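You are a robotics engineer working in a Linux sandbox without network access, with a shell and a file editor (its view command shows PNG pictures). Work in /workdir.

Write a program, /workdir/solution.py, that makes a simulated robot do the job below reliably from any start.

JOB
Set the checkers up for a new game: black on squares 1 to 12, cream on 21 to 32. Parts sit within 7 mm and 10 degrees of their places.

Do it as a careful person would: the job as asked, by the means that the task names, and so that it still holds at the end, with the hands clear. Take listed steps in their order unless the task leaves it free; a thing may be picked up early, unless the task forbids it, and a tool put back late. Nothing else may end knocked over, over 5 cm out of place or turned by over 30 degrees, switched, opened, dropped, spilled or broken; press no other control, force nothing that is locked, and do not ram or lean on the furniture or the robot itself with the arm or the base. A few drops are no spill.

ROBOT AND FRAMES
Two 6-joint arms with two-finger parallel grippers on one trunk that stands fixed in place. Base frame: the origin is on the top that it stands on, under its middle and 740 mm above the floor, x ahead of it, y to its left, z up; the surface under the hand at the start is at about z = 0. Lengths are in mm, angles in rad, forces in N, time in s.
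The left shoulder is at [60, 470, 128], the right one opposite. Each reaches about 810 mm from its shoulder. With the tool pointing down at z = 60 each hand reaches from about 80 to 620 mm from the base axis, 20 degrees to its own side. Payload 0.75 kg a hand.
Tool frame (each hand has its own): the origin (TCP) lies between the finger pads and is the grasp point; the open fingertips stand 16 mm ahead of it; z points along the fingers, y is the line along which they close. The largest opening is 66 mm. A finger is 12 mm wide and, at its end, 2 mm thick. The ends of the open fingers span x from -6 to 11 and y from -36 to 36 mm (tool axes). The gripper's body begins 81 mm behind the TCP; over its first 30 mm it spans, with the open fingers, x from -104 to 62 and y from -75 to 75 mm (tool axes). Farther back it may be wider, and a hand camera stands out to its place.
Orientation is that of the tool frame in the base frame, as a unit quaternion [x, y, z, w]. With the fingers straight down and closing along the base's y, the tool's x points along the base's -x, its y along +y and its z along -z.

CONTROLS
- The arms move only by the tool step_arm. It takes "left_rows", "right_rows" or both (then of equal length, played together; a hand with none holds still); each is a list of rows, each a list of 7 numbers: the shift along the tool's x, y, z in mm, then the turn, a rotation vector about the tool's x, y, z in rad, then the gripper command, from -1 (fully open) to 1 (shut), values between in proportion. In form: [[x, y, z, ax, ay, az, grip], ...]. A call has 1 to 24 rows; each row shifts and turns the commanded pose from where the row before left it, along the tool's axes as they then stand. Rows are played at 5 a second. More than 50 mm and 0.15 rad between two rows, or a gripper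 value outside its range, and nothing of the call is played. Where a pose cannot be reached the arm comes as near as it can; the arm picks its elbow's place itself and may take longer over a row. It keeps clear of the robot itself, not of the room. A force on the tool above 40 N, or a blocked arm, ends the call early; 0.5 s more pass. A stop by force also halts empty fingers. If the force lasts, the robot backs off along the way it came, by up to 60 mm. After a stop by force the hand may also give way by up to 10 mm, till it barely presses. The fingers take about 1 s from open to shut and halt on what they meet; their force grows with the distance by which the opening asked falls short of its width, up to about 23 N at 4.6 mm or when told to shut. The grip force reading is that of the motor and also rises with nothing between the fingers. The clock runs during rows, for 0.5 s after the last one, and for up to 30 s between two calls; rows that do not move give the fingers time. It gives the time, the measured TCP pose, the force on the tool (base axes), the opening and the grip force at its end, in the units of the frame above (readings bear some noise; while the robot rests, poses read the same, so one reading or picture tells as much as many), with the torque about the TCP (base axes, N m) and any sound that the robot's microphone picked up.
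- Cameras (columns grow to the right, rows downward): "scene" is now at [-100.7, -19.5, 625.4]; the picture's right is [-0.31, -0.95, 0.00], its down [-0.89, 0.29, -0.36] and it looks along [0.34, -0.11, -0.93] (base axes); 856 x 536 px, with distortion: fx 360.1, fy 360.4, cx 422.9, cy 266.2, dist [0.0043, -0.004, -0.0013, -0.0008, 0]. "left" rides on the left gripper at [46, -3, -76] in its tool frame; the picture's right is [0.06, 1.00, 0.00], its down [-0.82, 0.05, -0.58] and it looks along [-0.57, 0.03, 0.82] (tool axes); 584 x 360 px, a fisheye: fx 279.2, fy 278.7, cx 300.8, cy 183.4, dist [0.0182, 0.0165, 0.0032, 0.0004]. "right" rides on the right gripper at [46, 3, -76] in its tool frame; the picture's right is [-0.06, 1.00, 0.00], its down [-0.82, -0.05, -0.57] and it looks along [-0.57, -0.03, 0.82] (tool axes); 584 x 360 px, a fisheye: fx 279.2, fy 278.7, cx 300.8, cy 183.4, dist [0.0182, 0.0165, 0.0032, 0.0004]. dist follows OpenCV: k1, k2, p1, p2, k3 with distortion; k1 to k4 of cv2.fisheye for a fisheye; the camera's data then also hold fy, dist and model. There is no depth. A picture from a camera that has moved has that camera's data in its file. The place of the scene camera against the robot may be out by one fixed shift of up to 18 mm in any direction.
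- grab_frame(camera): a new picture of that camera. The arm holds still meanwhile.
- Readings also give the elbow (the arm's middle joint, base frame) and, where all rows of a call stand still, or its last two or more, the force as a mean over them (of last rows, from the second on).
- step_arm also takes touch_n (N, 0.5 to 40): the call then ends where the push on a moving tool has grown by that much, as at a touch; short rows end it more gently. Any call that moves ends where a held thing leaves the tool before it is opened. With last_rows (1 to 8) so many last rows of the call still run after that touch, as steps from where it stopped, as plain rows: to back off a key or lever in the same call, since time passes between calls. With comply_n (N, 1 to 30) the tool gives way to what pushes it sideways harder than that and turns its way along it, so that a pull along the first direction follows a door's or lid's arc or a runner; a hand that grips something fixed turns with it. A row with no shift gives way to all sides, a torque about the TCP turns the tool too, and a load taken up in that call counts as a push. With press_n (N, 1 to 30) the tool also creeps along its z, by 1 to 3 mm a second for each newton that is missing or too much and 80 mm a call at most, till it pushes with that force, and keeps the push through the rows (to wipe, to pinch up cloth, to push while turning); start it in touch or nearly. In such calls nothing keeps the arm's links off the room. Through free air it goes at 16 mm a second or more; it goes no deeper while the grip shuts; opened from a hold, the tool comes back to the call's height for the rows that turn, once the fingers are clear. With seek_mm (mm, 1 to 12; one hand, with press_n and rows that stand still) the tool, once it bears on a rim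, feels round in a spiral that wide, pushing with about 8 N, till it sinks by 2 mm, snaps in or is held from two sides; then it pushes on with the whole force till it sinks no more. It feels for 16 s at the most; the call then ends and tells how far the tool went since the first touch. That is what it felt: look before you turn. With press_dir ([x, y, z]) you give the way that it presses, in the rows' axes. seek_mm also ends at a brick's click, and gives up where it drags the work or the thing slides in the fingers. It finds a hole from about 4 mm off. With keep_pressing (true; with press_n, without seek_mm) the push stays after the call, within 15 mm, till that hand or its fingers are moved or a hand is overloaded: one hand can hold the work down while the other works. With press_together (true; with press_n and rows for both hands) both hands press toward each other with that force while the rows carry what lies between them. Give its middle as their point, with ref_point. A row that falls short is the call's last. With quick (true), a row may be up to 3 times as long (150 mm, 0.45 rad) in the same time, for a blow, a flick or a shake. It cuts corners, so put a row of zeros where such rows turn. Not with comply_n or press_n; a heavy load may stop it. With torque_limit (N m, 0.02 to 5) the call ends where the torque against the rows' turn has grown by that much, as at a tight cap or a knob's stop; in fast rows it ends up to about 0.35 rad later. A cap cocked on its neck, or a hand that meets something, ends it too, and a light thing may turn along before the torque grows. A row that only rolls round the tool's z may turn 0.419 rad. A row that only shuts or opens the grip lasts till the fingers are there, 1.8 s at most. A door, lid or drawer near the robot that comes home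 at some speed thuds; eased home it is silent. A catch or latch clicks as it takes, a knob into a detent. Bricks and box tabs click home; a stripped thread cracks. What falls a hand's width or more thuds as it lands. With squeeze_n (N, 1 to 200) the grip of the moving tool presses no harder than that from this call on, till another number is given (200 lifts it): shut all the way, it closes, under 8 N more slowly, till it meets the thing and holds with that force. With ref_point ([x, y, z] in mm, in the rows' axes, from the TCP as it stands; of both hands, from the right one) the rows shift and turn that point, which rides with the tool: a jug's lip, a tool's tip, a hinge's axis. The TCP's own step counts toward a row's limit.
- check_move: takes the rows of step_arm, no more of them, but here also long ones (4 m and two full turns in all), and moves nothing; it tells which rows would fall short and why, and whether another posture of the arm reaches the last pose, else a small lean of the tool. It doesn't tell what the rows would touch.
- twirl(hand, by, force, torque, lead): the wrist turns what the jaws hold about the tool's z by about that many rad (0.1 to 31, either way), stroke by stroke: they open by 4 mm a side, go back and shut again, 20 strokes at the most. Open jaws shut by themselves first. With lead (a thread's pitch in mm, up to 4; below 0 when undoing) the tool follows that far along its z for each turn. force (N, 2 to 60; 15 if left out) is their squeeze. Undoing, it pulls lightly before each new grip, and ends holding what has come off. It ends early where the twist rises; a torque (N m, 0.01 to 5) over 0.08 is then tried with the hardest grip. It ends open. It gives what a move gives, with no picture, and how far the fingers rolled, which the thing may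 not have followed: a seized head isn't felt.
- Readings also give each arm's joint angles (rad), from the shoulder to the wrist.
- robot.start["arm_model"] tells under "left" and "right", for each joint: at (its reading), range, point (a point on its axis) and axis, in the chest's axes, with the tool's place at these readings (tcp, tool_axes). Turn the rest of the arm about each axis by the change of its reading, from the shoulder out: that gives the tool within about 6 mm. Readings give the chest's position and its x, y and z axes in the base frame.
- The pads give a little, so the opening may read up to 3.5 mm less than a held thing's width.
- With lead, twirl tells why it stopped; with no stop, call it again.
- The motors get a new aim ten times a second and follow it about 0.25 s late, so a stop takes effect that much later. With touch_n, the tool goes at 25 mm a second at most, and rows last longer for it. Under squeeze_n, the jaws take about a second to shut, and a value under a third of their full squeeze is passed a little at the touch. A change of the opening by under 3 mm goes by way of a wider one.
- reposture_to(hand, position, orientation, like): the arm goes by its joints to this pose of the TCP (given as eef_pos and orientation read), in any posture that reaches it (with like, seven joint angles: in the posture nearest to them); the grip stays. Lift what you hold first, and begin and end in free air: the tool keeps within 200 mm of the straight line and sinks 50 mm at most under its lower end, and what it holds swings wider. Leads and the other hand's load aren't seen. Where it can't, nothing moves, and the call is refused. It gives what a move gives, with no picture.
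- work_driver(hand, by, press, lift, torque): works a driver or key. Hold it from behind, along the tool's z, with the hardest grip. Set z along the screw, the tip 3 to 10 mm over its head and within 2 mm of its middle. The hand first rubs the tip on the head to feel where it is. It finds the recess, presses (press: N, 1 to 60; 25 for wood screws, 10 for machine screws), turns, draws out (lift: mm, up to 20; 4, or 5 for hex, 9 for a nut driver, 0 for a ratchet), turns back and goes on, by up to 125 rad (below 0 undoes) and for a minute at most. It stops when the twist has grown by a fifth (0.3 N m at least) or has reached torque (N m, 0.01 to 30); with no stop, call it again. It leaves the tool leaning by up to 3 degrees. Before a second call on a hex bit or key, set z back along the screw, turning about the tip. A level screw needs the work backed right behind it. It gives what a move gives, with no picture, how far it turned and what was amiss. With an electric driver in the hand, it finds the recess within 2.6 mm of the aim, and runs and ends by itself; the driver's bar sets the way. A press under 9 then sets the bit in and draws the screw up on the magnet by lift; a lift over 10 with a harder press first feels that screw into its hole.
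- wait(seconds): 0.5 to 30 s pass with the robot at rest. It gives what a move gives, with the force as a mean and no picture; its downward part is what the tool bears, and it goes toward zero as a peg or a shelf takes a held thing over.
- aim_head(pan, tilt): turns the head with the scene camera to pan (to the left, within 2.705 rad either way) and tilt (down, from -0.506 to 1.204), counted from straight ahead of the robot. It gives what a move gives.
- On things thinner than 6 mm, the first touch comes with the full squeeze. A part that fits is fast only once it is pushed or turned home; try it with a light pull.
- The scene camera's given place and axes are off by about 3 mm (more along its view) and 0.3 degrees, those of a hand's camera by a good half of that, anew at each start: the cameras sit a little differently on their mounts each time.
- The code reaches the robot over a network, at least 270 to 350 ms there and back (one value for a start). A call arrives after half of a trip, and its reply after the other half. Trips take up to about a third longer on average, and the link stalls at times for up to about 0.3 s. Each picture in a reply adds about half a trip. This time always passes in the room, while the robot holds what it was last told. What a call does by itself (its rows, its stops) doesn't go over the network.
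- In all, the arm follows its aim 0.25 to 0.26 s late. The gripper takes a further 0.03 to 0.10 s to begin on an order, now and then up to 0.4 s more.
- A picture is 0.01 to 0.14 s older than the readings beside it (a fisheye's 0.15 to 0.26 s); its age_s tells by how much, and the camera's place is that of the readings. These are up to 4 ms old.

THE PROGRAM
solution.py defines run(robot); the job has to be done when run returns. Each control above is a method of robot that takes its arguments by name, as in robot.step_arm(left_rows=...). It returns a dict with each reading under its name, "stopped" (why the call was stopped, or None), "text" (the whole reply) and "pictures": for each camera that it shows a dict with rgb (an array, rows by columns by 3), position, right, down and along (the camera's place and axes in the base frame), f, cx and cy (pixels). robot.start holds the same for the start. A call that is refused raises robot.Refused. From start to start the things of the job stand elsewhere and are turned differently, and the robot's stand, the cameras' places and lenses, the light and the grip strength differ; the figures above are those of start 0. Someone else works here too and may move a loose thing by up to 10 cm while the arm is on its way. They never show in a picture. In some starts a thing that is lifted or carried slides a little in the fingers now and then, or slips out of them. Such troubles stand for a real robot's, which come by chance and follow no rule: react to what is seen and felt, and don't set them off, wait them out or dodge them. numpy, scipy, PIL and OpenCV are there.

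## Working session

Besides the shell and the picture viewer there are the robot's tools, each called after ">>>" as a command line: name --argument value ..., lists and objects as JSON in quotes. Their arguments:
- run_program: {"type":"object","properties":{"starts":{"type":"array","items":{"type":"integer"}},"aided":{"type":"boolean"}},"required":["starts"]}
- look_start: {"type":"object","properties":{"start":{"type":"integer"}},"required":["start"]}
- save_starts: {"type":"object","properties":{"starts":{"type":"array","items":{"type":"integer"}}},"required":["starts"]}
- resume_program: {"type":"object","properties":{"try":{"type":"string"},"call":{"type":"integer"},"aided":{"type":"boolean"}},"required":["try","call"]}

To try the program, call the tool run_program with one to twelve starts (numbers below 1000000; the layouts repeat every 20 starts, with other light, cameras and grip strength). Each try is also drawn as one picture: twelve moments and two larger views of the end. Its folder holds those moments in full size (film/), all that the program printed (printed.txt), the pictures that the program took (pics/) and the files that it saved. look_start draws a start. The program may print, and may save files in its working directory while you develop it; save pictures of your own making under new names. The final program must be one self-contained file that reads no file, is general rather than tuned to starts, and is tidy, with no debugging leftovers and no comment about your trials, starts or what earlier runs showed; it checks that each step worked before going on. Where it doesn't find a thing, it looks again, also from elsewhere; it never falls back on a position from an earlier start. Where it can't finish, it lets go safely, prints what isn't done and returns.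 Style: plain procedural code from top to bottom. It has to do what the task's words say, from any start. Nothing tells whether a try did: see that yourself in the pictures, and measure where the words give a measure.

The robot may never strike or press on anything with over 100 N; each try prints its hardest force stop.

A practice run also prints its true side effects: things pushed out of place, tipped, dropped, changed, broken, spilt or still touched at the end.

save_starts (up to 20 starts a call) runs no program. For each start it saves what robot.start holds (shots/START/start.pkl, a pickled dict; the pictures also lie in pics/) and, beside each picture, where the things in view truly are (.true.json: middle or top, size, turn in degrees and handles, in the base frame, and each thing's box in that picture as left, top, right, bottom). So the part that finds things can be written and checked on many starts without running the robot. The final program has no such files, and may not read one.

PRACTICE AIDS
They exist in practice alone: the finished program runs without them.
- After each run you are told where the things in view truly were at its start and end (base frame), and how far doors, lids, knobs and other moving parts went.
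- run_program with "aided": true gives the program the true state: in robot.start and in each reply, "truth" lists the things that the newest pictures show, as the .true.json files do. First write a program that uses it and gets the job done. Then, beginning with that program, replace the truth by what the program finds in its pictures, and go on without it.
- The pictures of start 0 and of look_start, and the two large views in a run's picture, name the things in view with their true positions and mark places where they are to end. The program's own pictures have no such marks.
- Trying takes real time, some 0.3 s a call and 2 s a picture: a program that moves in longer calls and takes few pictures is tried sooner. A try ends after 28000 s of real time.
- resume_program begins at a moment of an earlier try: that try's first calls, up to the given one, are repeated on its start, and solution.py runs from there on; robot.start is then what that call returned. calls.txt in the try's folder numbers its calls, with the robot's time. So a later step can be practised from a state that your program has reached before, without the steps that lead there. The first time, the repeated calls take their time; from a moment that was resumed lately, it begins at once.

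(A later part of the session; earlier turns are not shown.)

View /workdir/pics/v0.png

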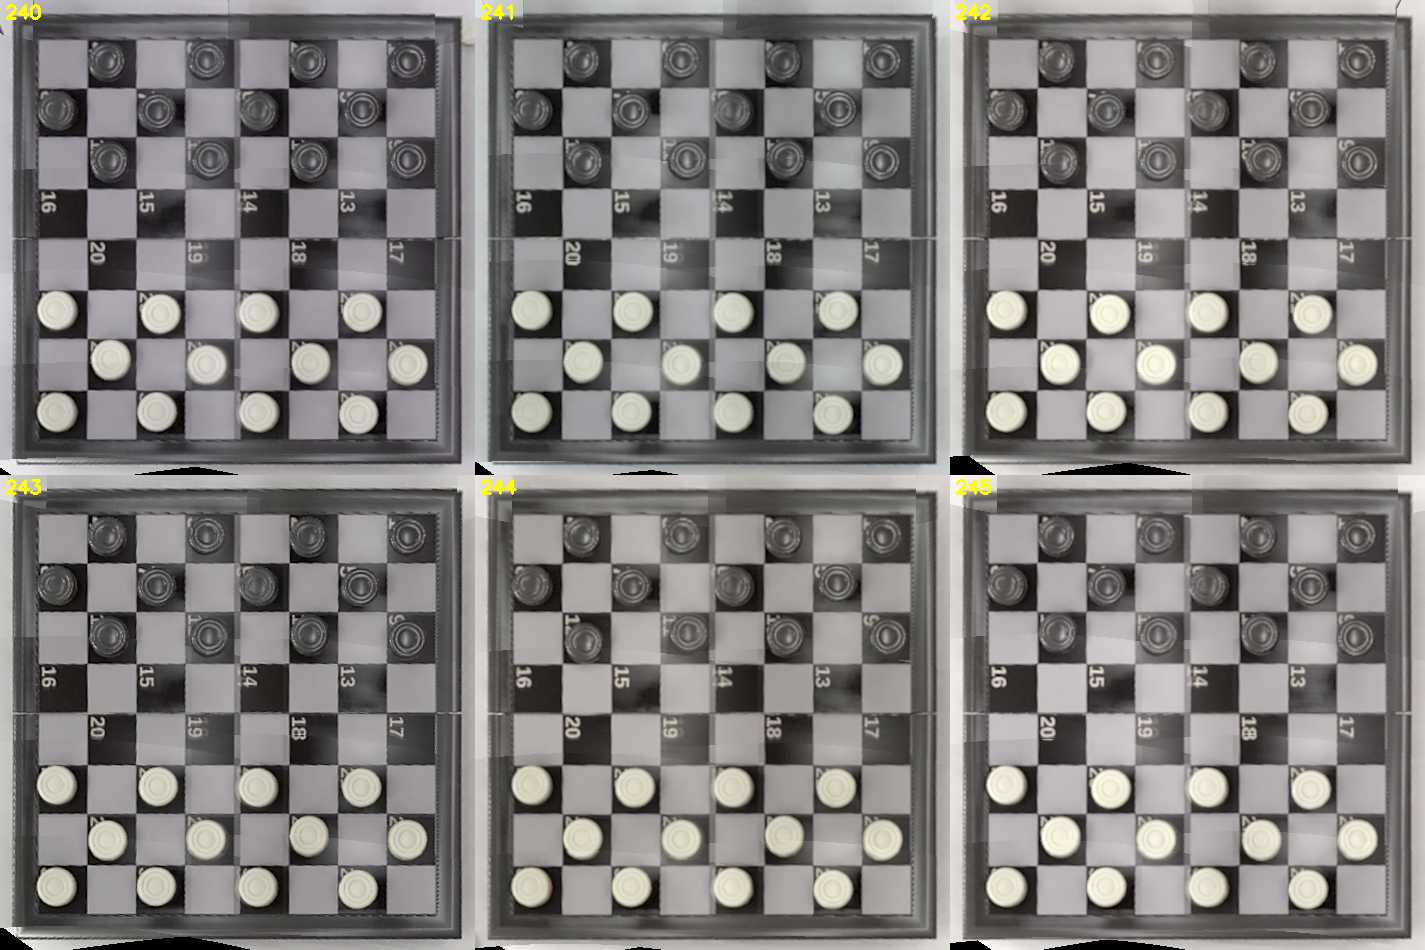

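View /workdir/pics/v1.png

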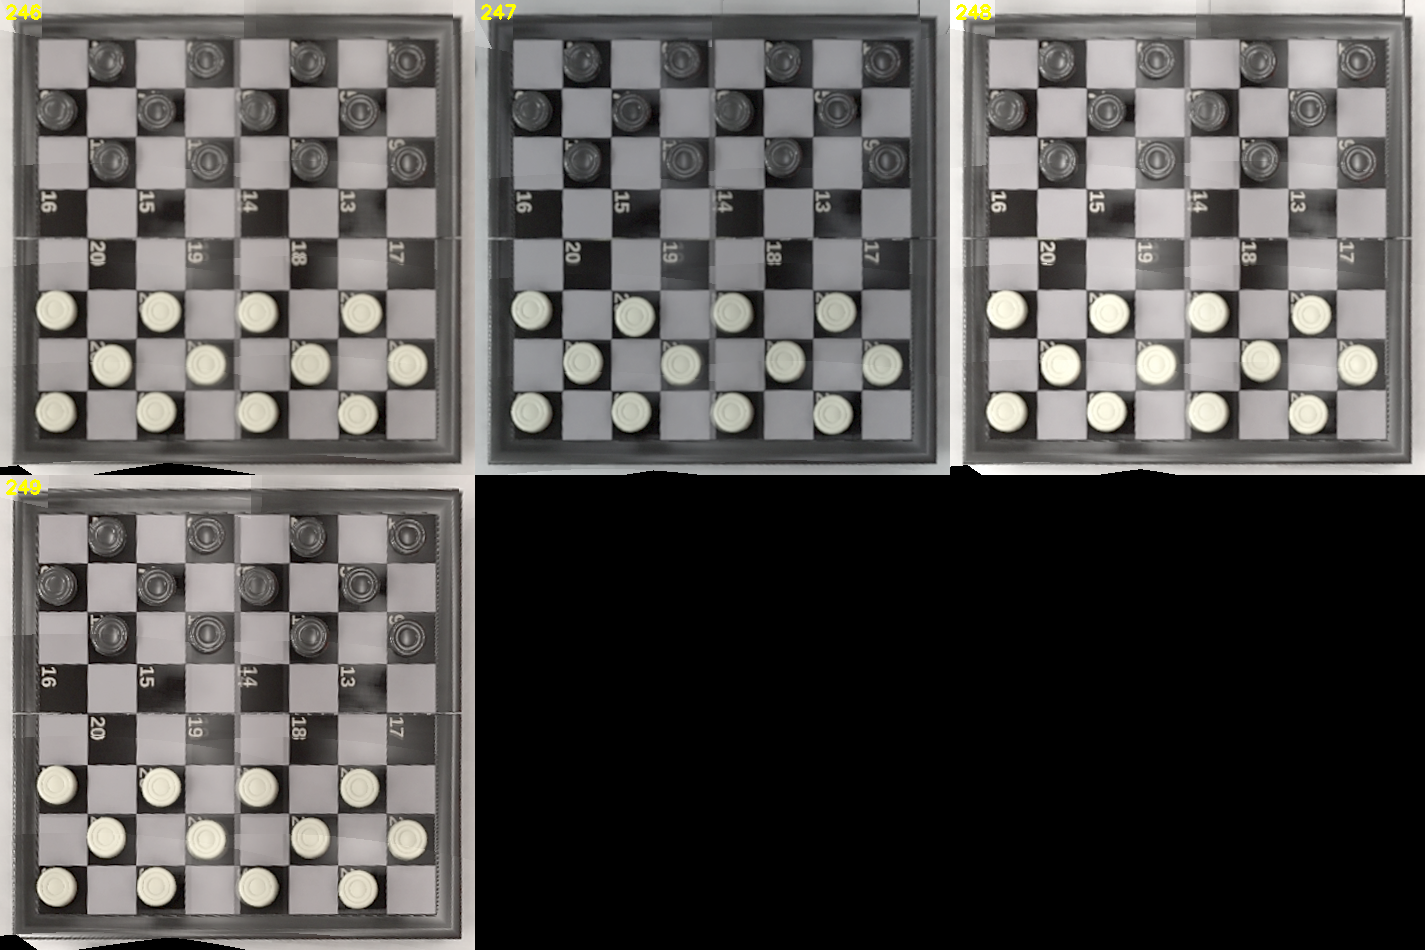

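```bash
cd /workdir && cat solution.py | sed -n 1,520p
```

```text
"""Set the checkers up for a new game: black on squares 1 to 12, cream on 21 to 32.

The head camera finds the board. From then on the board's own grid tells, in every hand
picture, where the fingers truly are; the arm's readings only bridge the way between pictures.
The men are moved one at a time, and after anything unexpected the whole board is looked over anew.
A man that does not lie face up is put aside on the table, and a spare takes its place.

Board frame: origin in the middle of the playing surface, x from one player to the other, z up.
Pinch frame: the tool's axes, with the origin midway between the ends of the fingers.
Poses are 4 x 4 matrices, lengths are in mm.
"""
from types import SimpleNamespace

import cv2
import numpy as np
from scipy.optimize import least_squares
from scipy.spatial.transform import Rotation

SQUARE = 27.75
FIELD = 4 * SQUARE              # half the width of the playing field
BOARD = 125.0                   # half the width of the board with its rim
RIM = 2.0                       # height of the rim
TABLE = -18.0                   # height of the table
MAN_RADIUS = 10.5
MAN_HEIGHT = 5.5
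HOMES = {"black": range(1, 13), "cream": range(21, 33)}
MIDDLE = range(13, 21)
AT_HOME = 4.0                   # a man farther than this from its place is set anew
CLEAR = 0.33                    # rings that show more strongly than this leave no doubt of a man
CLEAR_FACE = 0.22               # and inner rings stronger than this no doubt that it lies face up

PINCH = np.array([4.0, 0.0, 16.0])      # the pinch point in the tool frame
DOWN = np.diag([-1.0, 1.0, -1.0])       # the tool's axes with the fingers straight down
PAD = 5.0                       # half the width of a finger's end
FULL_GAP = 66.0
WORK_GAP = 38.0
SQUEEZE = 4.0                   # in N; a light grip shifts the board least
TIP_HEIGHT = 2.8                # the fingers hold a man by its upper half and stay off the board
TRAVEL_HEIGHT = 32.0
ARM_RANGE = 578.0               # how far from its shoulder a hand works with the fingers down
MAX_CREEP = 30.0                # a board that has crept farther than this is drawn back
DRAW_PUSH = 8.0                 # in N; how hard the fingers bear on the board to draw it
ATTEMPTS = 4                    # a place is given up after so many failures there


# ---------------------------------------------------------------- geometry

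def frame(axes, origin):
    pose = np.eye(4)
    pose[:3, :3], pose[:3, 3] = axes, origin
    return pose


def transform(pose, points):
    return np.asarray(points) @ pose[:3, :3].T + pose[:3, 3]


def turn(yaw):
    return Rotation.from_euler("z", yaw).as_matrix()


def yaw_of(pose):
    return np.arctan2(pose[1, 0], pose[0, 0])


def apart(a, b):
    return np.linalg.norm(np.asarray(a)[..., :2] - np.asarray(b)[..., :2], axis=-1)


def extent(points):
    """How far out from the board's middle the points lie, along the board's axes."""
    return np.abs(np.asarray(points)[..., :2]).max(-1)


def on_table(place):
    return place[2] < TABLE / 2


def square_centre(number, facing):
    """facing is 1 where squares 1 to 4 lie toward +x, else -1."""
    row, k = divmod(number - 1, 4)
    return facing * SQUARE * np.array([3.5 - row, 2 * k + row % 2 - 3.5, 0])


def patch(centre, z, reach, pitch):
    """A level square raster of points; rows run along x, columns along y."""
    n = int(np.ceil(reach / pitch))
    steps = pitch * np.arange(-n, n + 1)
    x, y = np.meshgrid(centre[0] + steps, centre[1] + steps, indexing="ij")
    return np.stack([x, y, np.full_like(x, z)], -1)


# ---------------------------------------------------------------- pictures

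def camera_pose(picture):
    axes = np.array([picture["right"], picture["down"], picture["along"]], float).T
    return frame(Rotation.from_matrix(axes).as_matrix(), picture["position"])


def make_view(picture, pose, mount=None, gap=None):
    """A picture with its camera's pose; mount is a hand camera's pose in the pinch frame."""
    grey = picture["rgb"].mean(2, dtype=np.float32)
    return SimpleNamespace(picture=picture, grey=grey, pose=pose, mount=mount, gap=gap)


def sample(view, points):
    """The grey values at a raster of points, and which of the points are in plain sight."""
    picture, k = view.picture, view.picture["dist"]
    rays = (points - view.pose[:3, 3]) @ view.pose[:3, :3]
    x, y = (rays[..., i] / np.maximum(rays[..., 2], 1e-3) for i in (0, 1))
    r2 = np.minimum(x * x + y * y, 4.0) + 1e-12
    if picture["model"] == "fisheye":
        t = np.arctan(np.sqrt(r2))
        scale = t * np.polyval([*k[::-1], 1], t * t) / np.sqrt(r2)
        u, v = x * scale, y * scale
    else:
        scale = np.polyval([k[4], k[1], k[0], 1], r2)
        u = x * scale + 2 * k[2] * x * y + k[3] * (r2 + 2 * x * x)
        v = y * scale + 2 * k[3] * x * y + k[2] * (r2 + 2 * y * y)
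    u = (picture["f"] * u + picture["cx"]).astype(np.float32)
    v = (picture["fy"] * v + picture["cy"]).astype(np.float32)
    grey = np.maximum(cv2.remap(view.grey, u, v, cv2.INTER_CUBIC, borderMode=cv2.BORDER_REPLICATE), 0)
    seen = (r2 < 2.6) & (u > 1) & (v > 1) & (u < view.grey.shape[1] - 2) & (v < view.grey.shape[0] - 2)
    if view.mount is not None:
        seen &= ~behind_fingers(view, rays)
    return grey, seen


def behind_fingers(view, rays):
    """Which of a hand camera's rays meet the fingers, or a man that they hold."""
    rays = rays @ view.mount[:3, :3].T
    hit = view.mount[:3, 3] - rays * view.mount[2, 3] / np.maximum(rays[..., 2:], 1e-3)
    ahead, beside = -hit[..., 0], np.abs(hit[..., 1]) - view.gap / 2
    inner_edge = np.maximum(ahead - PAD, 0) * (0.04 + 0.0064 * view.gap) - 1.5
    fingers = (ahead > 0.2 * beside - PAD - 3) & (beside > inner_edge)
    return fingers | ((view.gap < 2.4 * MAN_RADIUS) & (apart(hit, (0, 0)) < 1.5 * MAN_RADIUS))


def measure_mount(picture, mount):
    """A hand camera's true pose in the pinch frame, from the outlines of the wide open fingers.

    None unless both stand out against plain, bright ground.
    """
    view, corners = make_view(picture, mount), []
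    for side in (1, -1):
        points = patch((0, side * FULL_GAP / 2), 0, 10, 0.1)[:, ::side]
        grey, _ = sample(view, points)
        dark, bright = np.percentile(grey, [10, 75])
        finger = grey < (dark + bright) / 2
        if bright < 1.6 * dark + 10 or finger[-1].any() or finger[:, 0].any():
            return None
        corner = max(np.flatnonzero(finger.any(1))[-1], 70)
        edge = points[0, finger[corner - 70:corner - 20].argmax(1), 1]
        if edge.std() > 0.3:
            return None
        corners.append([points[corner, 0, 0] - PAD, edge.mean(), 0])
    skew, spacing, _ = np.subtract(*corners)
    if abs(skew) > 1 or abs(spacing - FULL_GAP) > 4:
        return None
    return frame(mount[:3, :3], (mount[:3, 3] - np.mean(corners, 0)) * FULL_GAP / spacing - [0, 0, 0.2])


# ---------------------------------------------------------------- finding the board

def search_grid(view, reach, yaws):
    """The pose, within reach of the origin, at which the 49 inner corners of the grid show best."""
    pitch = SQUARE / 12
    grey, seen = sample(view, patch((0, 0), 0, reach + 1.5 * FIELD, pitch))
    level = np.log(cv2.GaussianBlur(grey, (0, 0), 0.5) + 10)
    middle, n = len(level) // 2, int(reach / pitch)
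    distance = apart(patch((0, 0), 0, n, 1), (0, 0)) * pitch
    best, found = -np.inf, None
    for yaw in yaws:
        warp = cv2.getRotationMatrix2D((middle, middle), -np.degrees(yaw), 1)
        image = cv2.warpAffine(level, warp, level.shape)
        valid = cv2.erode(cv2.warpAffine(seen.astype(np.float32), warp, level.shape), np.ones((5, 5)))[2:-2, 2:-2] > 0.9
        diagonals = (image[:-4, :-4], image[4:, 4:]), (image[:-4, 4:], image[4:, :-4])
        corner = [valid * (np.clip(4 * np.minimum(*light) - 2 * np.maximum(*light) - sum(dark), 0, 1) - 0.4)
                  for light, dark in (diagonals, diagonals[::-1])]
        total = np.zeros(distance.shape, np.float32)
        for i in range(-3, 4):
            for j in range(-3, 4):
                row, col = middle - 2 - n + 12 * i, middle - 2 - n + 12 * j
                total += corner[(i + j) % 2][row:row + 2 * n + 1, col:col + 2 * n + 1]
        total = cv2.GaussianBlur(total, (0, 0), 1.2) - 0.6 * distance / reach
        i, j = np.unravel_index(total.argmax(), total.shape)
        if total[i, j] > best:
            best, found = total[i, j], frame(turn(yaw), turn(yaw) @ [(i - n) * pitch, (j - n) * pitch, 0])
    return found


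def grid_edges(lines=range(-3, 4)):
    """Points on the squares' edges, with their normals from dark to light; lines -4 and 4 border the field."""
    along = [(j + t) * SQUARE for j in range(-4, 4) for t in (0.15, 0.5, 0.85)]
    across = np.array([[i * SQUARE, a, 0] for i in lines for a in along])
    points = np.vstack([across, across[:, [1, 0, 2]]])
    normals = np.repeat(np.eye(3)[:2], len(across), 0)
    normals[np.floor((points + normals) / SQUARE).sum(1) % 2 == 1] *= -1
    return points, normals


def edges_in_sight(view):
    return sample(view, grid_edges()[0][None])[1].sum()


def fit_grid(view, stiffness):
    """Adjust the view's pose till the grid lies on the edges in the picture; count the edges that fit.

    stiffness holds the camera's tilt to what was expected.
    """
    points, normals = grid_edges()
    expected = view.pose[2, :3].copy()
    for reach in (8, 5, 3, 1.5):
        pitch = max(reach / 10, 0.25)
        offsets = np.arange(-reach - 1.5, reach + 1.6, pitch)
        profile, seen = sample(view, points[:, None] + offsets[:, None] * normals[:, None])
        slope = cv2.GaussianBlur(np.gradient(profile, axis=1), (0, 0), sigmaX=0.7 / pitch, sigmaY=0.01)
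        k = slope[:, 1:-1].argmax(1) + 1
        before, peak, after = (slope[np.arange(len(k)), k + d] for d in (-1, 0, 1))
        bend = np.minimum(before - 2 * peak + after, -1e-6)
        offset = offsets[k] + pitch * np.clip((before - after) / bend / 2, -1, 1)
        use = seen.all(1) & (np.abs(offset) < reach)
        if use.sum() < 12:
            return 0
        use &= peak >= 0.3 * np.percentile(peak[use], 70)
        rays = (points + offset[:, None] * normals - view.pose[:3, 3])[use] @ view.pose[:3, :3]

        def adjusted(x):
            return frame(Rotation.from_rotvec(x[3:] / 200).as_matrix() @ view.pose[:3, :3], view.pose[:3, 3] + x[:3])

        def misfit(x):
            pose = adjusted(x)
            ways = rays @ pose[:3, :3].T
            hits = pose[:3, 3] - ways * pose[2, 3] / ways[:, 2:]
            off = ((hits - points[use]) * normals[use]).sum(1)
            return np.append(off / np.hypot(1, 4 * off / reach), stiffness * (pose[2, :3] - expected))

        fit = least_squares(misfit, np.zeros(6), max_nfev=30)
        view.pose = adjusted(fit.x)
    return (np.abs(fit.fun[:-3]) < 0.3).sum()


def recount(view, may_turn):
    """The pose, off by whole squares, at which most of the grid's edges show; no change where that is doubtful.

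    An odd number of squares swaps dark and light, and a quarter turn swaps them back.
    """
    points, normals = grid_edges(range(-4, 5))

    def support(pose):
        (light, dark), seen = sample(view, transform(pose, [points + 1.5 * normals, points - 1.5 * normals]))
        return np.where(light > 1.1 * dark + 2, 1, -1)[seen.all(0)].sum() - 4 * pose[:3, 3].any()

    steps = [(i, j) for i in range(-2, 3) for j in range(-2, 3) if may_turn or (i + j) % 2 == 0]
    return max((frame(turn((i + j) % 2 * np.pi / 2), [i * SQUARE, j * SQUARE, 0]) for i, j in steps), key=support)


def lock_on(view, reach, max_yaw, stiffness):
    """Correct the view's pose by the grid, if that shows within reach and max_yaw degrees of its expected place.

    With a max_yaw of 45 the board may lie turned any way.
    """
    expected = view.pose
    view.pose = np.linalg.inv(search_grid(view, reach, np.radians(np.arange(-max_yaw, max_yaw + 1, 2.5)))) @ view.pose
    fit_grid(view, stiffness)
    view.pose = np.linalg.inv(recount(view, max_yaw >= 45)) @ view.pose
    if fit_grid(view, stiffness) >= max(30, 0.35 * edges_in_sight(view)):
        return True
    view.pose = expected
    return False


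def read_facing(views, men):
    """Which way round the board lies: each number is printed in the corner toward square 4."""
    votes = []
    for number in range(1, 33):
        centre = square_centre(number, 1)
        if all(apart(man.place, centre) > 2 * MAN_RADIUS for man in men):
            for view in views:
                corners = [sample(view, patch(centre + side * np.array([8, 8, 0]), 0, 4, 0.5)) for side in (1, -1)]
                if all(seen.all() for _, seen in corners):
                    votes.append(corners[0][0].std() - corners[1][0].std())
    return 1 if np.sign(votes).sum() >= 0 else -1


def square_places(men, facing):
    """Where a man belongs on each square: midway between its middle and the line of the men that lie on theirs."""
    centres = {number: square_centre(number, facing) for number in range(1, 33)}
    offsets = [man.place - centre for man in men for centre in centres.values()]
    shift = np.median([offset for offset in offsets if np.linalg.norm(offset) < AT_HOME] or [np.zeros(3)], 0)
    return {number: centre + shift / 2 for number, centre in centres.items()}


# ---------------------------------------------------------------- finding the men

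def arc_field(grey, pitch, faint):
    """The doubled direction of the edges and ridges in an image; of length 1 where they are not faint."""
    level = cv2.GaussianBlur(np.log(grey + 20), (0, 0), 0.35 / pitch)
    gx, gy = np.gradient(level, pitch)
    (gxx, gxy), gyy = np.gradient(gx, pitch), np.gradient(gy, pitch, axis=1)
    field = (gx + 1j * gy) ** 2 + 10 * (gxx - gyy + 2j * gxy) * (gxx + gyy)
    return field / (np.abs(field) + faint ** 2)


def sample_from_above(view, points, margin):
    """The grey values at a raster of points, and weights that favour those seen from straight above."""
    grey, seen = sample(view, points)
    sight = view.pose[:3, 3] - points
    steep = sight[..., 2] ** 2 / (sight ** 2).sum(-1)
    return grey, cv2.erode(seen.astype(np.float32), np.ones((margin, margin))) * steep ** 8


def roundness(arcs, pitch, inner, outer):
    """For each point of a raster, how well the arcs between two radii run round it."""
    x, y, _ = patch((0, 0), 0, outer, pitch).transpose(2, 0, 1)
    band = (np.hypot(x, y) > inner) & (np.hypot(x, y) < outer)
    return sum(cv2.filter2D(part, -1, band * np.sin(n * np.arctan2(y, x)) / band.sum(), borderType=cv2.BORDER_CONSTANT)
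               for n, part in zip((2, 4), arcs))


def find_rings(views, points, faint):
    """The men whose tops lie in a raster of points, told by their concentric rings; the clearest first.

    Only slanting arcs count, so the board's own edges do not. face tells how clearly the inner rings show:
    a man's underside is a plain dark disc.
    """
    pitch = apart(points[0, 0], points[0, 1])
    arcs, blend, total = 0, 0, 1e-9
    for view in views:
        grey, weight = sample_from_above(view, points, 5)
        field = arc_field(grey, pitch, faint)
        arcs = arcs + weight * np.array([field.imag, (field ** 2 / (np.abs(field) + 1e-6)).imag])
        blend, total = blend + weight * grey, total + weight
    rings, face = roundness(arcs / total, pitch, 3, MAN_RADIUS + 0.7), roundness(arcs / total, pitch, 2, 5.5)
    blend, covered, men = blend / total, total > 1e-6, []
    while rings.max() > 0.23:
        distance = apart(points, points.reshape(-1, 3)[rings.argmax()])
        if covered[distance < MAN_RADIUS].mean() > 0.75:
            top = points[(distance < 3) & (rings > 0.8 * rings.max())].mean(0)
            ground = np.percentile(blend[covered & (distance < 30)] + 1, 85)
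            shade = np.percentile(blend[covered & (distance < 8)], 30) / ground
            colour = "cream" if shade > (0.4 if on_table(top) else 0.65) else "black"
            men.append(SimpleNamespace(place=top - [0, 0, MAN_HEIGHT], colour=colour,
                                       strength=rings.max(), face=face[distance < 1].mean()))
        rings[distance < 1.3 * MAN_RADIUS] = 0
    return men


def find_men(views, place, reach=50):
    """The men that lie round a place and on its level, which is that of the board or of the table."""
    if on_table(place):
        men = find_rings(views, patch(place, place[2] + MAN_HEIGHT, reach, 0.8), 0.03)
        return [man for man in men if extent(man.place) > BOARD + MAN_RADIUS / 2]
    men = find_rings(views, patch(place, place[2] + MAN_HEIGHT, reach, 0.6), 0.08)
    return [man for man in men if extent(man.place) < BOARD - 3]


def nearest(men, place, reach):
    man = min(men, key=lambda man: apart(man.place, place), default=None)
    return man if man is not None and apart(man.place, place) < reach else None


def without(men, man):
    return [other for other in men if other is not man]


def is_face_up(man):
    return man.colour == "cream" or man.face > (0.17 if on_table(man.place) else 0.1)


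def note_stacked(views, men):
    """Raise the places of those men that lie on top of another, as their parallax tells."""
    sightings = [(view.pose[:3, 3], find_men([view], np.zeros(3), BOARD + 5)) for view in views]
    for man in men:
        terms, shown = [], []
        for camera, seen in sightings:
            slope = (man.place - camera)[:2] / (camera[2] - MAN_HEIGHT)
            found = nearest(seen, man.place, 8)
            if found and np.hypot(*slope) < 1:
                terms += [[1, 0, slope[0]], [0, 1, slope[1]]]
                shown += [*found.place[:2]]
        if len(terms) >= 4:
            x, y, z = np.linalg.lstsq(terms, shown, rcond=None)[0]
            if z > MAN_HEIGHT / 2:
                man.place = np.array([x, y, MAN_HEIGHT])


def find_on_edge(views, men, facing):
    """The men that stand on their edges, told by sharp outlines where the board with the other men has none.

    They, like all that are not face up, have no colour.
    """
    pitch = 0.6
    points = patch((0, 0), 0, BOARD - 3, pitch)
    cell = np.floor(points[..., :2] / SQUARE)
    local = facing * (points[..., :2] - SQUARE * (cell + 0.5))
    number = (cell.sum(-1) % 2 == 1) & (local[..., 0] > -1.5) & (local[..., 1] > 1.5)
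    plain = (np.abs(local) < SQUARE / 2 - 2.5) & (np.abs(points[..., :2]) < FIELD) & ~number[..., None]
    edges, total = 0, 1e-9
    for view in views:
        grey, weight = sample_from_above(view, points, 9)
        slopes = np.stack(np.gradient(cv2.GaussianBlur(np.log(grey + 20), (0, 0), 1), pitch), -1)
        edge = np.clip(np.linalg.norm(slopes * plain, axis=-1) / 0.08 - 1, 0, 1)
        camera = view.pose[:3, 3]
        for man in men:
            top = camera + (man.place - camera) * camera[2] / (camera[2] - man.place[2] - MAN_HEIGHT)
            ends = [[round(end[i] / pitch) + len(points) // 2 for i in (1, 0)] for end in (man.place, top)]
            cv2.line(edge, *ends, 0, round(2 * (MAN_RADIUS + 3) / pitch))
        edges, total = edges + weight * edge, total + weight
    radius = apart(patch((0, 0), 0, 17, pitch), (0, 0))
    area = cv2.filter2D(edges / total, -1, np.select([radius < 12.5, radius < 17], [1, -1]) * pitch ** 2)
    found = []
    while area.max() > 70:
        distance = apart(points, points.reshape(-1, 3)[area.argmax()])
        place = points[(distance < 8) & (area > 0.9 * area.max())].mean(0)
        found.append(SimpleNamespace(place=place, colour=None, strength=0.0, face=0.0))
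        area[distance < 2 * MAN_RADIUS] = 0
    return found


def find_bare_spots(views, men):
    """Places on the table beside the board where nothing lies."""
    spots = [turn(k * np.pi / 2) @ [BOARD + 45, along, TABLE] for k in range(4) for along in (-100, -50, 0, 50, 100)]
    quarters = [(x, y, 0) for x in (-12, 12) for y in (-12, 12)]

    def is_bare(view, centre):
        grey, seen = sample(view, patch(centre, TABLE, 14, 2))
        dark, bright = np.percentile(grey, [1, 99])
        return seen.all() and dark > max(0.75 * bright, 0.5 * np.percentile(view.grey, 90))

    return [spot for spot in spots if not nearest(men, spot, 45)
            and all(any(is_bare(view, spot + quarter) for view in views) for quarter in quarters)]


# ---------------------------------------------------------------- moving a hand

def tool_pose(reply, side):
    """The pinch frame in the base frame, as the motors read it."""
    tool = frame(Rotation.from_quat(reply[side + "_orientation"]).as_matrix(), reply[side + "_eef_pos"])
    return tool @ frame(np.eye(3), PINCH)


def new_hand(robot, side):
    """A hand's state: its commanded (aim) and read poses, and the error (twist, shift) of the readings."""
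    read = tool_pose(robot.start, side)
    return SimpleNamespace(
        robot=robot, side=side, aim=read, read=read, twist=np.eye(3), shift=np.zeros(3),
        shoulder=np.add(robot.start["chest position"], robot.start["arm_model"][side]["point"][1]),
        mount=None, nominal_mount=np.linalg.inv(read) @ camera_pose(robot.start["pictures"][side]),
        asked_gap=FULL_GAP, gap=FULL_GAP, push=0.0, held=None, grip_height=None,
        board=None, facing=None, squares=None, bare_spots=[], set_aside=[],
        attempt=None, failures=[], empty_grips=[])


def true_pose(hand):
    """The pinch frame in the board frame."""
    return np.linalg.inv(hand.board) @ frame(hand.twist @ hand.read[:3, :3], hand.read[:3, 3] + hand.shift)


def tip_height(hand):
    corners = [[x, y * (hand.gap / 2 + 1), 0] for x in (-PAD, PAD) for y in (-1, 1)]
    return transform(true_pose(hand), corners)[:, 2].min()


def hand_axes(hand, yaw):
    """In the board frame, the axes of a hand that points down and is turned by yaw from the robot's x."""
    return turn(yaw - yaw_of(hand.board)) @ DOWN


def aim_for(hand, place, yaw):
    pose = hand.board @ frame(hand_axes(hand, yaw), place)
    return frame(hand.twist.T @ pose[:3, :3], pose[:3, 3] - hand.shift)


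def rows_to(hand, goal, stride):
    """The rows of a straight way from the hand's aim to the goal; the wrist turns through its middle position."""
    start, goal = (pose @ frame(np.eye(3), -PINCH) for pose in (hand.aim, goal))
    yaw = np.mean([yaw_of(pose[:3, :3] @ DOWN) for pose in (start, goal)])
    middle = frame(turn(yaw) @ DOWN, (start + goal)[:3, 3] / 2)
    poses = [start, middle, goal] if start[:3, 0] @ goal[:3, 0] < 0 else [start, goal]
    rows = []
    for a, b in zip(poses, poses[1:]):
        spin = Rotation.from_matrix(a[:3, :3].T @ b[:3, :3]).as_rotvec()
        way = (b - a)[:3, 3] @ a[:3, :3]
        n = int(max(1, np.ceil(np.linalg.norm(way) / stride), np.ceil(np.linalg.norm(spin) / 0.14)))
        rows += [[*(way @ Rotation.from_rotvec(spin * i / n).as_matrix() / n), *(spin / n)] for i in range(n)]
    return rows


def with_grip(hand, rows):
    return [[*map(float, row), 1 - 2 * hand.asked_gap / FULL_GAP] for row in rows]


def in_range(hand, place):
    return apart(aim_for(hand, place, 0.0)[:3, 3], hand.shoulder) < ARM_RANGE


def within_reach(hand, goal):
    rows = with_grip(hand, rows_to(hand, goal, 50))[:24]
    reply = hand.robot.check_move(**{hand.side + "_rows": rows})
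    return hand.side + " hand would fall short" not in reply["text"]


def drive(hand, goal, stride=30, **options):
    """Move the hand's aim to the goal; False if the move was stopped or fell short."""
    rows = with_grip(hand, rows_to(hand, goal, stride) + [np.zeros(6)])
    for i in range(0, len(rows), 24):
        reply = hand.robot.step_arm(**{hand.side + "_rows": rows[i:i + 24]}, squeeze_n=SQUEEZE, **options)
        hand.read, hand.gap = tool_pose(reply, hand.side), reply[hand.side + "_finger_gap"]
        hand.push = reply[hand.side + "_contact_force"][2]
        if reply["stopped"] or hand.side + " hand out of reach" in reply["text"]:
            hand.aim = hand.read
            return False
    hand.aim = goal
    return True


def nudge(hand, step, stride=5, **options):
    """Shift the hand's aim by a step in the board frame."""
    return drive(hand, frame(hand.aim[:3, :3], hand.aim[:3, 3] + hand.board[:3, :3] @ step), stride, **options)
```

```bash
cd /workdir && sed -n 520,1040p solution.py
```

```text
    return drive(hand, frame(hand.aim[:3, :3], hand.aim[:3, 3] + hand.board[:3, :3] @ step), stride, **options)


def swing_up(hand, height):
    """Lift the aim by the shoulder joint alone.

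    In a straight lift the wrist would turn while the shoulder still sticks, and drag the fingers sideways.
    """
    arm = hand.aim[:3, 3] - hand.shoulder
    swing = Rotation.from_rotvec(np.cross(arm, [0, 0, height]) / apart(arm, (0, 0)) ** 2).as_matrix()
    return drive(hand, frame(swing @ hand.aim[:3, :3], hand.shoulder + swing @ arm), 10)


def set_gap(hand, gap):
    hand.asked_gap = gap
    return drive(hand, hand.aim)


def rise(hand, height):
    """Lift the aim straight up to a height over the board, if it lies lower."""
    short = height - (hand.aim[2, 3] + hand.shift[2] - hand.board[2, 3])
    return short < 1 or nudge(hand, [0, 0, short], 10)


def travel(hand, place, height, yaw=0.0):
    """Go, clear of all men, to a height over a place."""
    return rise(hand, TRAVEL_HEIGHT) and drive(hand, aim_for(hand, [*place[:2], height], yaw))


def descend(hand, place, height, yaw):
    """Lower the fingers over a place to a height, in ever shorter steps; False if they are held up."""
    for _ in range(12):
        above = tip_height(hand) - height
        if above < 0.6 or hand.push > 15:
            break
        step = max(0.7 * above, min(above, 1.5))
        across = (place - true_pose(hand)[:3, 3])[:2] * (tip_height(hand) - place[2] > MAN_HEIGHT)
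        goal = frame(aim_for(hand, place, yaw)[:3, :3], hand.aim[:3, 3] + hand.board[:3, :3] @ [*across, -step])
        if not drive(hand, goal, 5):
            return False
    return tip_height(hand) - height < 1


def lift_off(hand):
    return swing_up(hand, 20) and rise(hand, TRAVEL_HEIGHT)


def withdraw(hand):
    """Take the hand to its own side, out of the way of the other one and of the head camera."""
    rest = np.array([330, 430 if hand.side == "left" else -430, 235])
    drive(hand, frame(hand.aim[:3, :3], [*hand.aim[:2, 3], max(hand.aim[2, 3], 120)]))
    drive(hand, frame(DOWN, rest))


# ---------------------------------------------------------------- looking

def grab(robot, camera):
    return robot.grab_frame(camera=camera)["pictures"][camera]


def look(hand, leeway=18):
    """A hand picture, with the readings' error taken from the grid in it; None if the board is not where it was.

    Beside the board, where little of the grid may show, the readings stand in for it.
    """
    picture = grab(hand.robot, hand.side)
    hand.read = camera_pose(picture) @ np.linalg.inv(hand.nominal_mount)
    expected = true_pose(hand)
    view = make_view(picture, expected @ hand.mount, hand.mount, hand.gap)
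    if edges_in_sight(view) >= 60:
        if lock_on(view, leeway, 7.5, 10):
            found = hand.board @ view.pose @ np.linalg.inv(hand.mount)
            shift = found[:3, 3] - hand.read[:3, 3]
            if np.linalg.norm(shift - hand.shift) < 1.2 * leeway:
                hand.twist, hand.shift = found[:3, :3] @ hand.read[:3, :3].T, shift
                return view
        if extent(expected[:3, 3]) < FIELD + 5:
            return None
    return make_view(picture, expected @ hand.mount, hand.mount, hand.gap)


def head_view(hand):
    """A view of the head camera that is locked on the board, for which it looks about if need be; else None."""
    ahead = frame(np.eye(3) if hand.board is None else hand.board[:3, :3], [300, 0, -TABLE])
    for head in (None, (0.0, 1.1), (-0.6, 1.1), (0.6, 1.1), (0.0, 0.8)):
        if head:
            hand.robot.aim_head(pan=head[0], tilt=head[1])
        picture = grab(hand.robot, "scene")
        view = make_view(picture, np.linalg.inv(ahead) @ camera_pose(picture))
        if lock_on(view, 450, 45, 2000):
            return view
    return None


def find_board(hand):
    """Withdraw a hand and tell it anew where the board lies in the base frame; False if that is not to be seen."""
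    withdraw(hand)
    view = head_view(hand)
    if view is None:
        return False
    board = camera_pose(view.picture) @ np.linalg.inv(view.pose)
    hand.board, hand.twist, hand.shift = frame(turn(yaw_of(board)), [*board[:2, 3], -TABLE]), np.eye(3), np.zeros(3)
    return True


def calibrate(hand):
    """Measure where the hand's camera sits, over bare table; with no such spot, its given place has to do."""
    beyond = [(135, -25), (135, 25), (110, 0), (110, -50), (160, -25)]
    beside = [(x, side * y) for x, y in ((100, 230), (0, 280), (70, 300)) for side in (1, -1)]
    for x, y in beyond + beside:
        place = [x, y, 110] @ hand.board[:3, :3]
        if hand.mount is None and within_reach(hand, aim_for(hand, place, 0.0)) and travel(hand, place, 110):
            hand.mount = measure_mount(grab(hand.robot, hand.side), hand.nominal_mount)
    if hand.mount is None:
        hand.mount = hand.nominal_mount


def views_from(hand, places, height, leeway):
    """Views from places given along the robot's axes from the board's middle; None if the board has moved."""
    views = []
    for x, y in places:
        place = [x, y, height] @ hand.board[:3, :3]
        if within_reach(hand, aim_for(hand, place, 0.0)) and travel(hand, place, height):
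            views.append(look(hand, leeway))
            if views.count(None) > 1:
                return None
    return [view for view in views if view]


def inspect(hand, men, doubtful):
    """The men as they are after a close look at a doubtful one."""
    beyond = doubtful.place + [20, 0, 0] @ hand.board[:3, :3]
    view = travel(hand, np.clip(beyond, -3.5 * SQUARE, 3.5 * SQUARE), 45) and look(hand)
    if not view:
        return men
    others = without(men, doubtful)
    seen = [man for man in find_men([view], doubtful.place)
            if man.strength > CLEAR and not nearest(others, man.place, 6)]
    man = nearest(seen, doubtful.place, 10) or nearest(find_on_edge([view], others, hand.facing), doubtful.place, 15)
    if man and man.colour and not is_face_up(man):
        man.colour = None
    return others + [man] if man else others


def felt_nothing(hand, place):
    """Whether the fingers have twice shut on nothing at a place; glare can look like a man on edge."""
    return sum(apart(there, place) < 12 for there in hand.empty_grips) >= 2


def survey(hand):
    """All men on and round the board, and the one in the hand; None if the board has moved."""
    if not (hand.held and is_holding(hand)):
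        hand.held, hand.asked_gap = None, FULL_GAP
    stops = [(x, 55) for x in (-75, -20, 35, 90)] + [(x, -55) for x in (90, 35, -20, -75)]
    high = views_from(hand, [(-100, 0)], 200, 60)
    low = high and views_from(hand, stops, 85, 18)
    if not low:
        return None
    men = find_men(low, np.zeros(3), BOARD + 5)
    note_stacked(low, [man for man in men if not felt_nothing(hand, man.place)])
    hand.facing = read_facing(low, men)
    hand.squares = square_places(men, hand.facing)
    doubtful = [man for man in men if man.strength < CLEAR or (man.colour == "black" and man.face < CLEAR_FACE)]
    on_edge = find_on_edge(low, men, hand.facing)
    men += on_edge
    if not hand.held:
        for man in on_edge + doubtful:
            men = inspect(hand, men, man)
    men = [man for man in men if man.colour or not felt_nothing(hand, man.place)]
    men += find_men(high + low, np.array([0, 0, TABLE]), 260)
    hand.bare_spots = find_bare_spots(high + low, men)
    return men + [hand.held] if hand.held else men


def search_table(hand, men):
    """The men, with those on the table that only show from beyond the board's walls or from the head camera."""
    beyond = [(-100, 145), (10, 145), (110, 145), (150, 60), (150, -60), (110, -145), (10, -145), (-100, -145)]
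    views = views_from(hand, beyond, 100, 18) or []
    withdraw(hand)
    hand.robot.aim_head(pan=0.0, tilt=1.1)
    sightings = [man for man in men if on_table(man.place)]
    for view, reach in [(view, BOARD + 60) for view in views] + [(head_view(hand), 420)]:
        seen = find_men([view], np.array([0, 0, TABLE]), reach) if view else []
        sightings += [man for man in seen if man.strength > CLEAR]
    men = [man for man in men if not on_table(man.place)]
    for man in sorted(sightings, key=lambda man: -man.strength):
        if not nearest(men, man.place, 15):
            men.append(man)
    return men


# ---------------------------------------------------------------- choosing

def footprint(hand, place, yaw, height):
    """The ground that the fingers sweep as they shut round a place, at a height above their ends."""
    x = np.linspace(-PAD - 0.15 * height, PAD + 0.25 * height, 5)
    y = np.linspace(MAN_RADIUS, WORK_GAP / 2 + 2 + 0.3 * height, 5)
    points = np.stack(np.meshgrid(x, [*y, *-y], [0]), -1).reshape(-1, 3)
    return transform(frame(hand_axes(hand, yaw), place), points)


def room_from_men(hand, place, yaw, others):
    fingers = footprint(hand, place, yaw, MAN_HEIGHT)
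    return min((apart(fingers, man.place).min() - MAN_RADIUS for man in others), default=np.inf)


def room_from_edge(hand, place, yaw):
    """On the table, the fingers' distance from the board's wall; on the board, that from its rim."""
    if on_table(place):
        return extent(footprint(hand, place, yaw, RIM - TABLE)).min() - BOARD
    return FIELD - extent(footprint(hand, place, yaw, RIM)).max()


def failed_yaws(hand, place):
    """The hand's turn in each attempt at a place that failed."""
    return [yaw for there, yaw in hand.failures if apart(there, place) < 8]


def choose_yaw(hand, place, others):
    """The turn of the hand that leaves the fingers most room and keeps the board in view; None if out of reach."""
    def merit(yaw):
        inward = hand_axes(hand, yaw)[:2, 0] @ place[:2] / FIELD
        edge = np.clip(room_from_edge(hand, place, yaw), -20 if on_table(place) else -1, 6)
        repeats = sum(abs(yaw - failed) < 0.4 for failed in failed_yaws(hand, place) if failed is not None)
        return min(room_from_men(hand, place, yaw, others), 8) + edge + 0.3 * inward - abs(yaw) - 2 * repeats

    yaws = sorted(np.radians(np.arange(-90, 91, 15)), key=merit, reverse=True)
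    yaw = next((yaw for yaw in yaws if within_reach(hand, aim_for(hand, place, yaw))), None)
    hand.attempt = place, yaw
    return yaw


def lies_on(man, numbers, squares):
    """Whether a man lies flat on one of these squares."""
    return man.place[2] == 0 and any(apart(man.place, squares[number]) < AT_HOME for number in numbers)


def open_homes(men, colour, squares):
    """The squares that still lack their man of this colour."""
    return [number for number in HOMES.get(colour, [])
            if not any(man.colour == colour and lies_on(man, [number], squares) for man in men)]


def strays(men, squares):
    """The men on the board that are not at home."""
    return [man for man in men if not on_table(man.place) and not lies_on(man, HOMES.get(man.colour, []), squares)]


def places_for(hand, man, men):
    """Where a man could usefully go, as (rank, place): home if it can, else out of the way."""
    homes = [hand.squares[number] for number in open_homes(without(men, man), man.colour, hand.squares)]
    if on_table(man.place) and man is not hand.held:
        rivals = [stray for stray in strays(men, hand.squares)
                  if stray.colour == man.colour and len(failed_yaws(hand, stray.place)) < ATTEMPTS]
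        cramped = max(0, BOARD + MAN_RADIUS + 10 - extent(man.place)) / 20
        suspect = any(apart(spot, man.place) < 30 for spot in hand.set_aside)
        rank = 2 - man.strength + cramped + (not in_range(hand, man.place)) + 2 * suspect
        return [(rank, place) for place in homes] if len(homes) > len(rivals) else []
    if not homes:
        return [(-1, place) for place in hand.bare_spots]
    places = [(-1 if man.place[2] > 0 else 0, place) for place in homes]
    if man is hand.held or not lies_on(man, MIDDLE, hand.squares):
        places += [(4, hand.squares[number]) for number in MIDDLE]
    return places


def next_move(hand, men):
    """A man and the place to set it on; None if nothing is left that can be done."""
    moves = []
    for man in [hand.held] if hand.held else strays(men, hand.squares) + [man for man in men if on_table(man.place)]:
        for rank, place in places_for(hand, man, men):
            failures = [len(failed_yaws(hand, place)), 0 if hand.held else len(failed_yaws(hand, man.place))]
            if max(failures) < ATTEMPTS and not nearest(without(men, man), place, 2 * MAN_RADIUS + 2):
                moves.append((rank + 0.6 * sum(failures) + apart(man.place, place) / 1000, man, place))
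    return min(moves, key=lambda move: move[0])[1:] if moves else None


# ---------------------------------------------------------------- moving a man

def is_holding(hand):
    return 1.5 < hand.gap < 2.3 * MAN_RADIUS


def as_expected(seen, men, place):
    """Whether no man has turned up near a place since the board was looked over."""
    return all(nearest(men, man.place, 6) for man in seen if apart(man.place, place) < 36 and man.strength > 0.35)


def sight_man(hand, man, men):
    """Look at a man from where the hand is and note its place; False if things do not lie as they did."""
    view = look(hand)
    if view is None:
        return False
    seen = find_men([view], man.place)
    found = nearest(seen, man.place, 20 if on_table(man.place) else 8)
    if man.colour is None:
        return found is None or found.face < CLEAR_FACE
    if found is None or found.colour != man.colour:
        return False
    man.place, man.face = np.append(found.place[:2], man.place[2]), found.face
    return as_expected(seen, men, man.place)


def work_height(hand, place, yaw):
    """How low the fingers go at a place; where they pass over the rim, they just clear it."""
    over_rim = not on_table(place) and room_from_edge(hand, place, yaw) < 0
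    return max(place[2] + TIP_HEIGHT, RIM + 1.3) if over_rim else place[2] + TIP_HEIGHT


def approach(hand, man, men, yaw, heights):
    """Bring the open fingers down over a man by stages, with a look at each; False if something is amiss."""
    return (travel(hand, man.place, TRAVEL_HEIGHT, yaw) and sight_man(hand, man, men)
            and all(descend(hand, man.place, height, yaw) and sight_man(hand, man, men) for height in heights))


def pick_up(hand, man, men):
    """Take a man into the fingers and lift it; False if that did not work."""
    yaw = choose_yaw(hand, man.place, without(men, man))
    if yaw is None:
        return False
    hand.asked_gap = WORK_GAP
    if on_table(man.place):
        if not (approach(hand, man, men, yaw, [5, TABLE + 9]) and is_face_up(man)
                and descend(hand, man.place, TABLE + 5, yaw)):
            return False
        nudge(hand, [0, 0, -12], 1, touch_n=6)
    else:
        if not (approach(hand, man, men, yaw, [man.place[2] + MAN_HEIGHT + 3])
                and descend(hand, man.place, work_height(hand, man.place, yaw), yaw)):
            return False
        swing_up(hand, 3)
    set_gap(hand, 0)
    if not is_holding(hand):
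        hand.empty_grips.append(man.place)
        set_gap(hand, WORK_GAP)
        return False
    hand.held, hand.grip_height = man, true_pose(hand)[2, 3] - man.place[2]
    return lift_off(hand) and is_holding(hand)


def held_offset(hand, view, before):
    """Where the held man's middle lies in the pinch frame; as before if its rings do not show."""
    points = patch((0, 0), np.clip(hand.grip_height - MAN_HEIGHT, -MAN_HEIGHT, -2), 20, 0.4)
    man = nearest(find_rings([make_view(view.picture, hand.mount)], points, 0.05), (0, 0), 9)
    return before if man is None else man.place * [1, 1, 0]


def let_go(hand):
    swing_up(hand, 3)
    set_gap(hand, WORK_GAP)
    hand.held = None
    return lift_off(hand)


def put_down(hand, place, men):
    """Set the held man on a place and see that it lies there; False if that did not work."""
    man, others = hand.held, without(men, hand.held)
    yaw = choose_yaw(hand, place, others)
    if yaw is None:
        return False
    axes = hand_axes(hand, yaw)
    view = travel(hand, place - 20 * axes[:, 0], TRAVEL_HEIGHT, yaw) and look(hand)
    if not (view and is_holding(hand) and as_expected(find_men([view], place), others, place)):
        return False
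    offset = held_offset(hand, view, np.zeros(3))
    spot = place - axes @ offset
    view = travel(hand, spot, TRAVEL_HEIGHT, yaw) and descend(hand, spot, place[2] + MAN_HEIGHT + 3, yaw) and look(hand)
    if not (view and is_holding(hand)):
        return False
    spot = place - axes @ held_offset(hand, view, offset)
    height = max(work_height(hand, place, yaw), place[2] + hand.grip_height + 0.3)
    if not descend(hand, spot, height, yaw):
        return False
    man.place = place
    if man.colour is None:
        hand.set_aside.append(place)
    return let_go(hand) and sight_man(hand, man, men)


def needs_helper(hand, helper, man):
    """Whether a man lies on the table out of the hand's range, and nearer to the other one."""
    there = transform(hand.board, man.place)
    nearer = apart(there, helper.shoulder) < apart(there, hand.shoulder)
    return on_table(man.place) and not in_range(hand, man.place) and nearer


def fetch(helper, hand, man, men):
    """Have the other hand bring a far man to a bare spot beside the board; False if that did not work."""
    hand.attempt = man.place, None
    withdraw(hand)
    if not find_board(helper):
        return False
    spots = [spot for spot in hand.bare_spots if in_range(hand, spot) and in_range(helper, spot)]
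    if not spots:
        return False
    spot = min(spots, key=lambda spot: apart(spot, man.place))
    side = np.sign(helper.shoulder[1])
    try:
        calibrate(helper)
        return (views_from(helper, [(-100, 150 * side), (-60, 110 * side)], 100, 45)
                and pick_up(helper, man, men) and put_down(helper, spot, men))
    finally:
        leave(helper)


def leave(hand):
    """Withdraw a hand, and first set down what it holds where that was taken from."""
    if hand.held and is_holding(hand):
        travel(hand, hand.held.place, TRAVEL_HEIGHT)
        descend(hand, hand.held.place, hand.held.place[2] + TIP_HEIGHT, 0.0)
        let_go(hand)
    lift_off(hand)
    withdraw(hand)


# ---------------------------------------------------------------- the job

def whats_left(men, squares):
    """What is not done, in words; empty if the board is set up."""
    left = ["square %d lacks its %s man" % (number, colour)
            for colour in HOMES for number in open_homes(men, colour, squares)]
    return "; ".join(left + ["a man is astray on the board" for _ in strays(men, squares)])


def move_men(hand, helper, men, move):
    """Make a move, and go on with the other men on the board as long as all goes as expected.

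    A man in the hand hides part of the board, so what was seen past it serves only to set that one down.
    """
    for _ in range(1 if hand.held else 30):
        man, place = move
        if hand.held or not needs_helper(hand, helper, man):
            done = (hand.held or pick_up(hand, man, men)) and put_down(hand, place, men)
        else:
            done = fetch(helper, hand, man, men)
        if not done:
            hand.failures.append(hand.attempt)
            lift_off(hand)
            return
        move = next_move(hand, men)
        if not move or on_table(move[0].place):
            return


def draw_board(hand, way):
    """Draw the board a short stretch along a way in the base frame, with the shut fingers on its bare middle."""
    middle = np.zeros(3)
    if travel(hand, middle, 60) and look(hand):
        hand.asked_gap = 0
        if travel(hand, middle, TRAVEL_HEIGHT) and descend(hand, middle, TIP_HEIGHT, 0.0):
            nudge(hand, [0, 0, -12], 1, touch_n=4)
            for _ in range(6):
                if hand.push < DRAW_PUSH:
                    nudge(hand, [0, 0, -2], 2)
            nudge(hand, 25 * way / np.linalg.norm(way) @ hand.board[:3, :3], 2)
    lift_off(hand)


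def set_up(hand, helper):
    """Look the board over and move men, by turns, till it is set up; returns what is not done, in words.

    If the hand does not find the board where the head showed it, the head looks again from another angle.
    """
    origin, left = hand.board[:3, 3], "the board could not be looked over"
    for count in range(40):
        men = survey(hand)
        if men is None:
            hand.robot.aim_head(pan=0.3 * (count % 3 - 1), tilt=1.1)
        else:
            left = whats_left(men, hand.squares)
            if left and not hand.held and not next_move(hand, men):
                men = search_table(hand, men)
            move = next_move(hand, men)
            if move:
                move_men(hand, helper, men, move)
            elif left or apart(hand.board[:3, 3], origin) < MAX_CREEP:
                return left
            else:
                left = "the board is not back in its place"
                draw_board(hand, origin - hand.board[:3, 3])
        if (men is None or not is_holding(hand)) and not find_board(hand):
            return "the board is no longer to be seen"
    return left


def run(robot):
    hand, helper = new_hand(robot, "right"), new_hand(robot, "left")
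    withdraw(helper)
    if not find_board(hand):
        print("Not done: the board is not to be seen.")
        return
    helper.board = hand.board
    if hand.board[1, 3] > 0:
        hand, helper = helper, hand
    try:
        calibrate(hand)
        left = set_up(hand, helper)
    except robot.Refused as refusal:
        left = "the robot refused a call (%s)" % refusal
    leave(hand)
    print("Not done: %s." % left if left else "The checkers are set up.")
```

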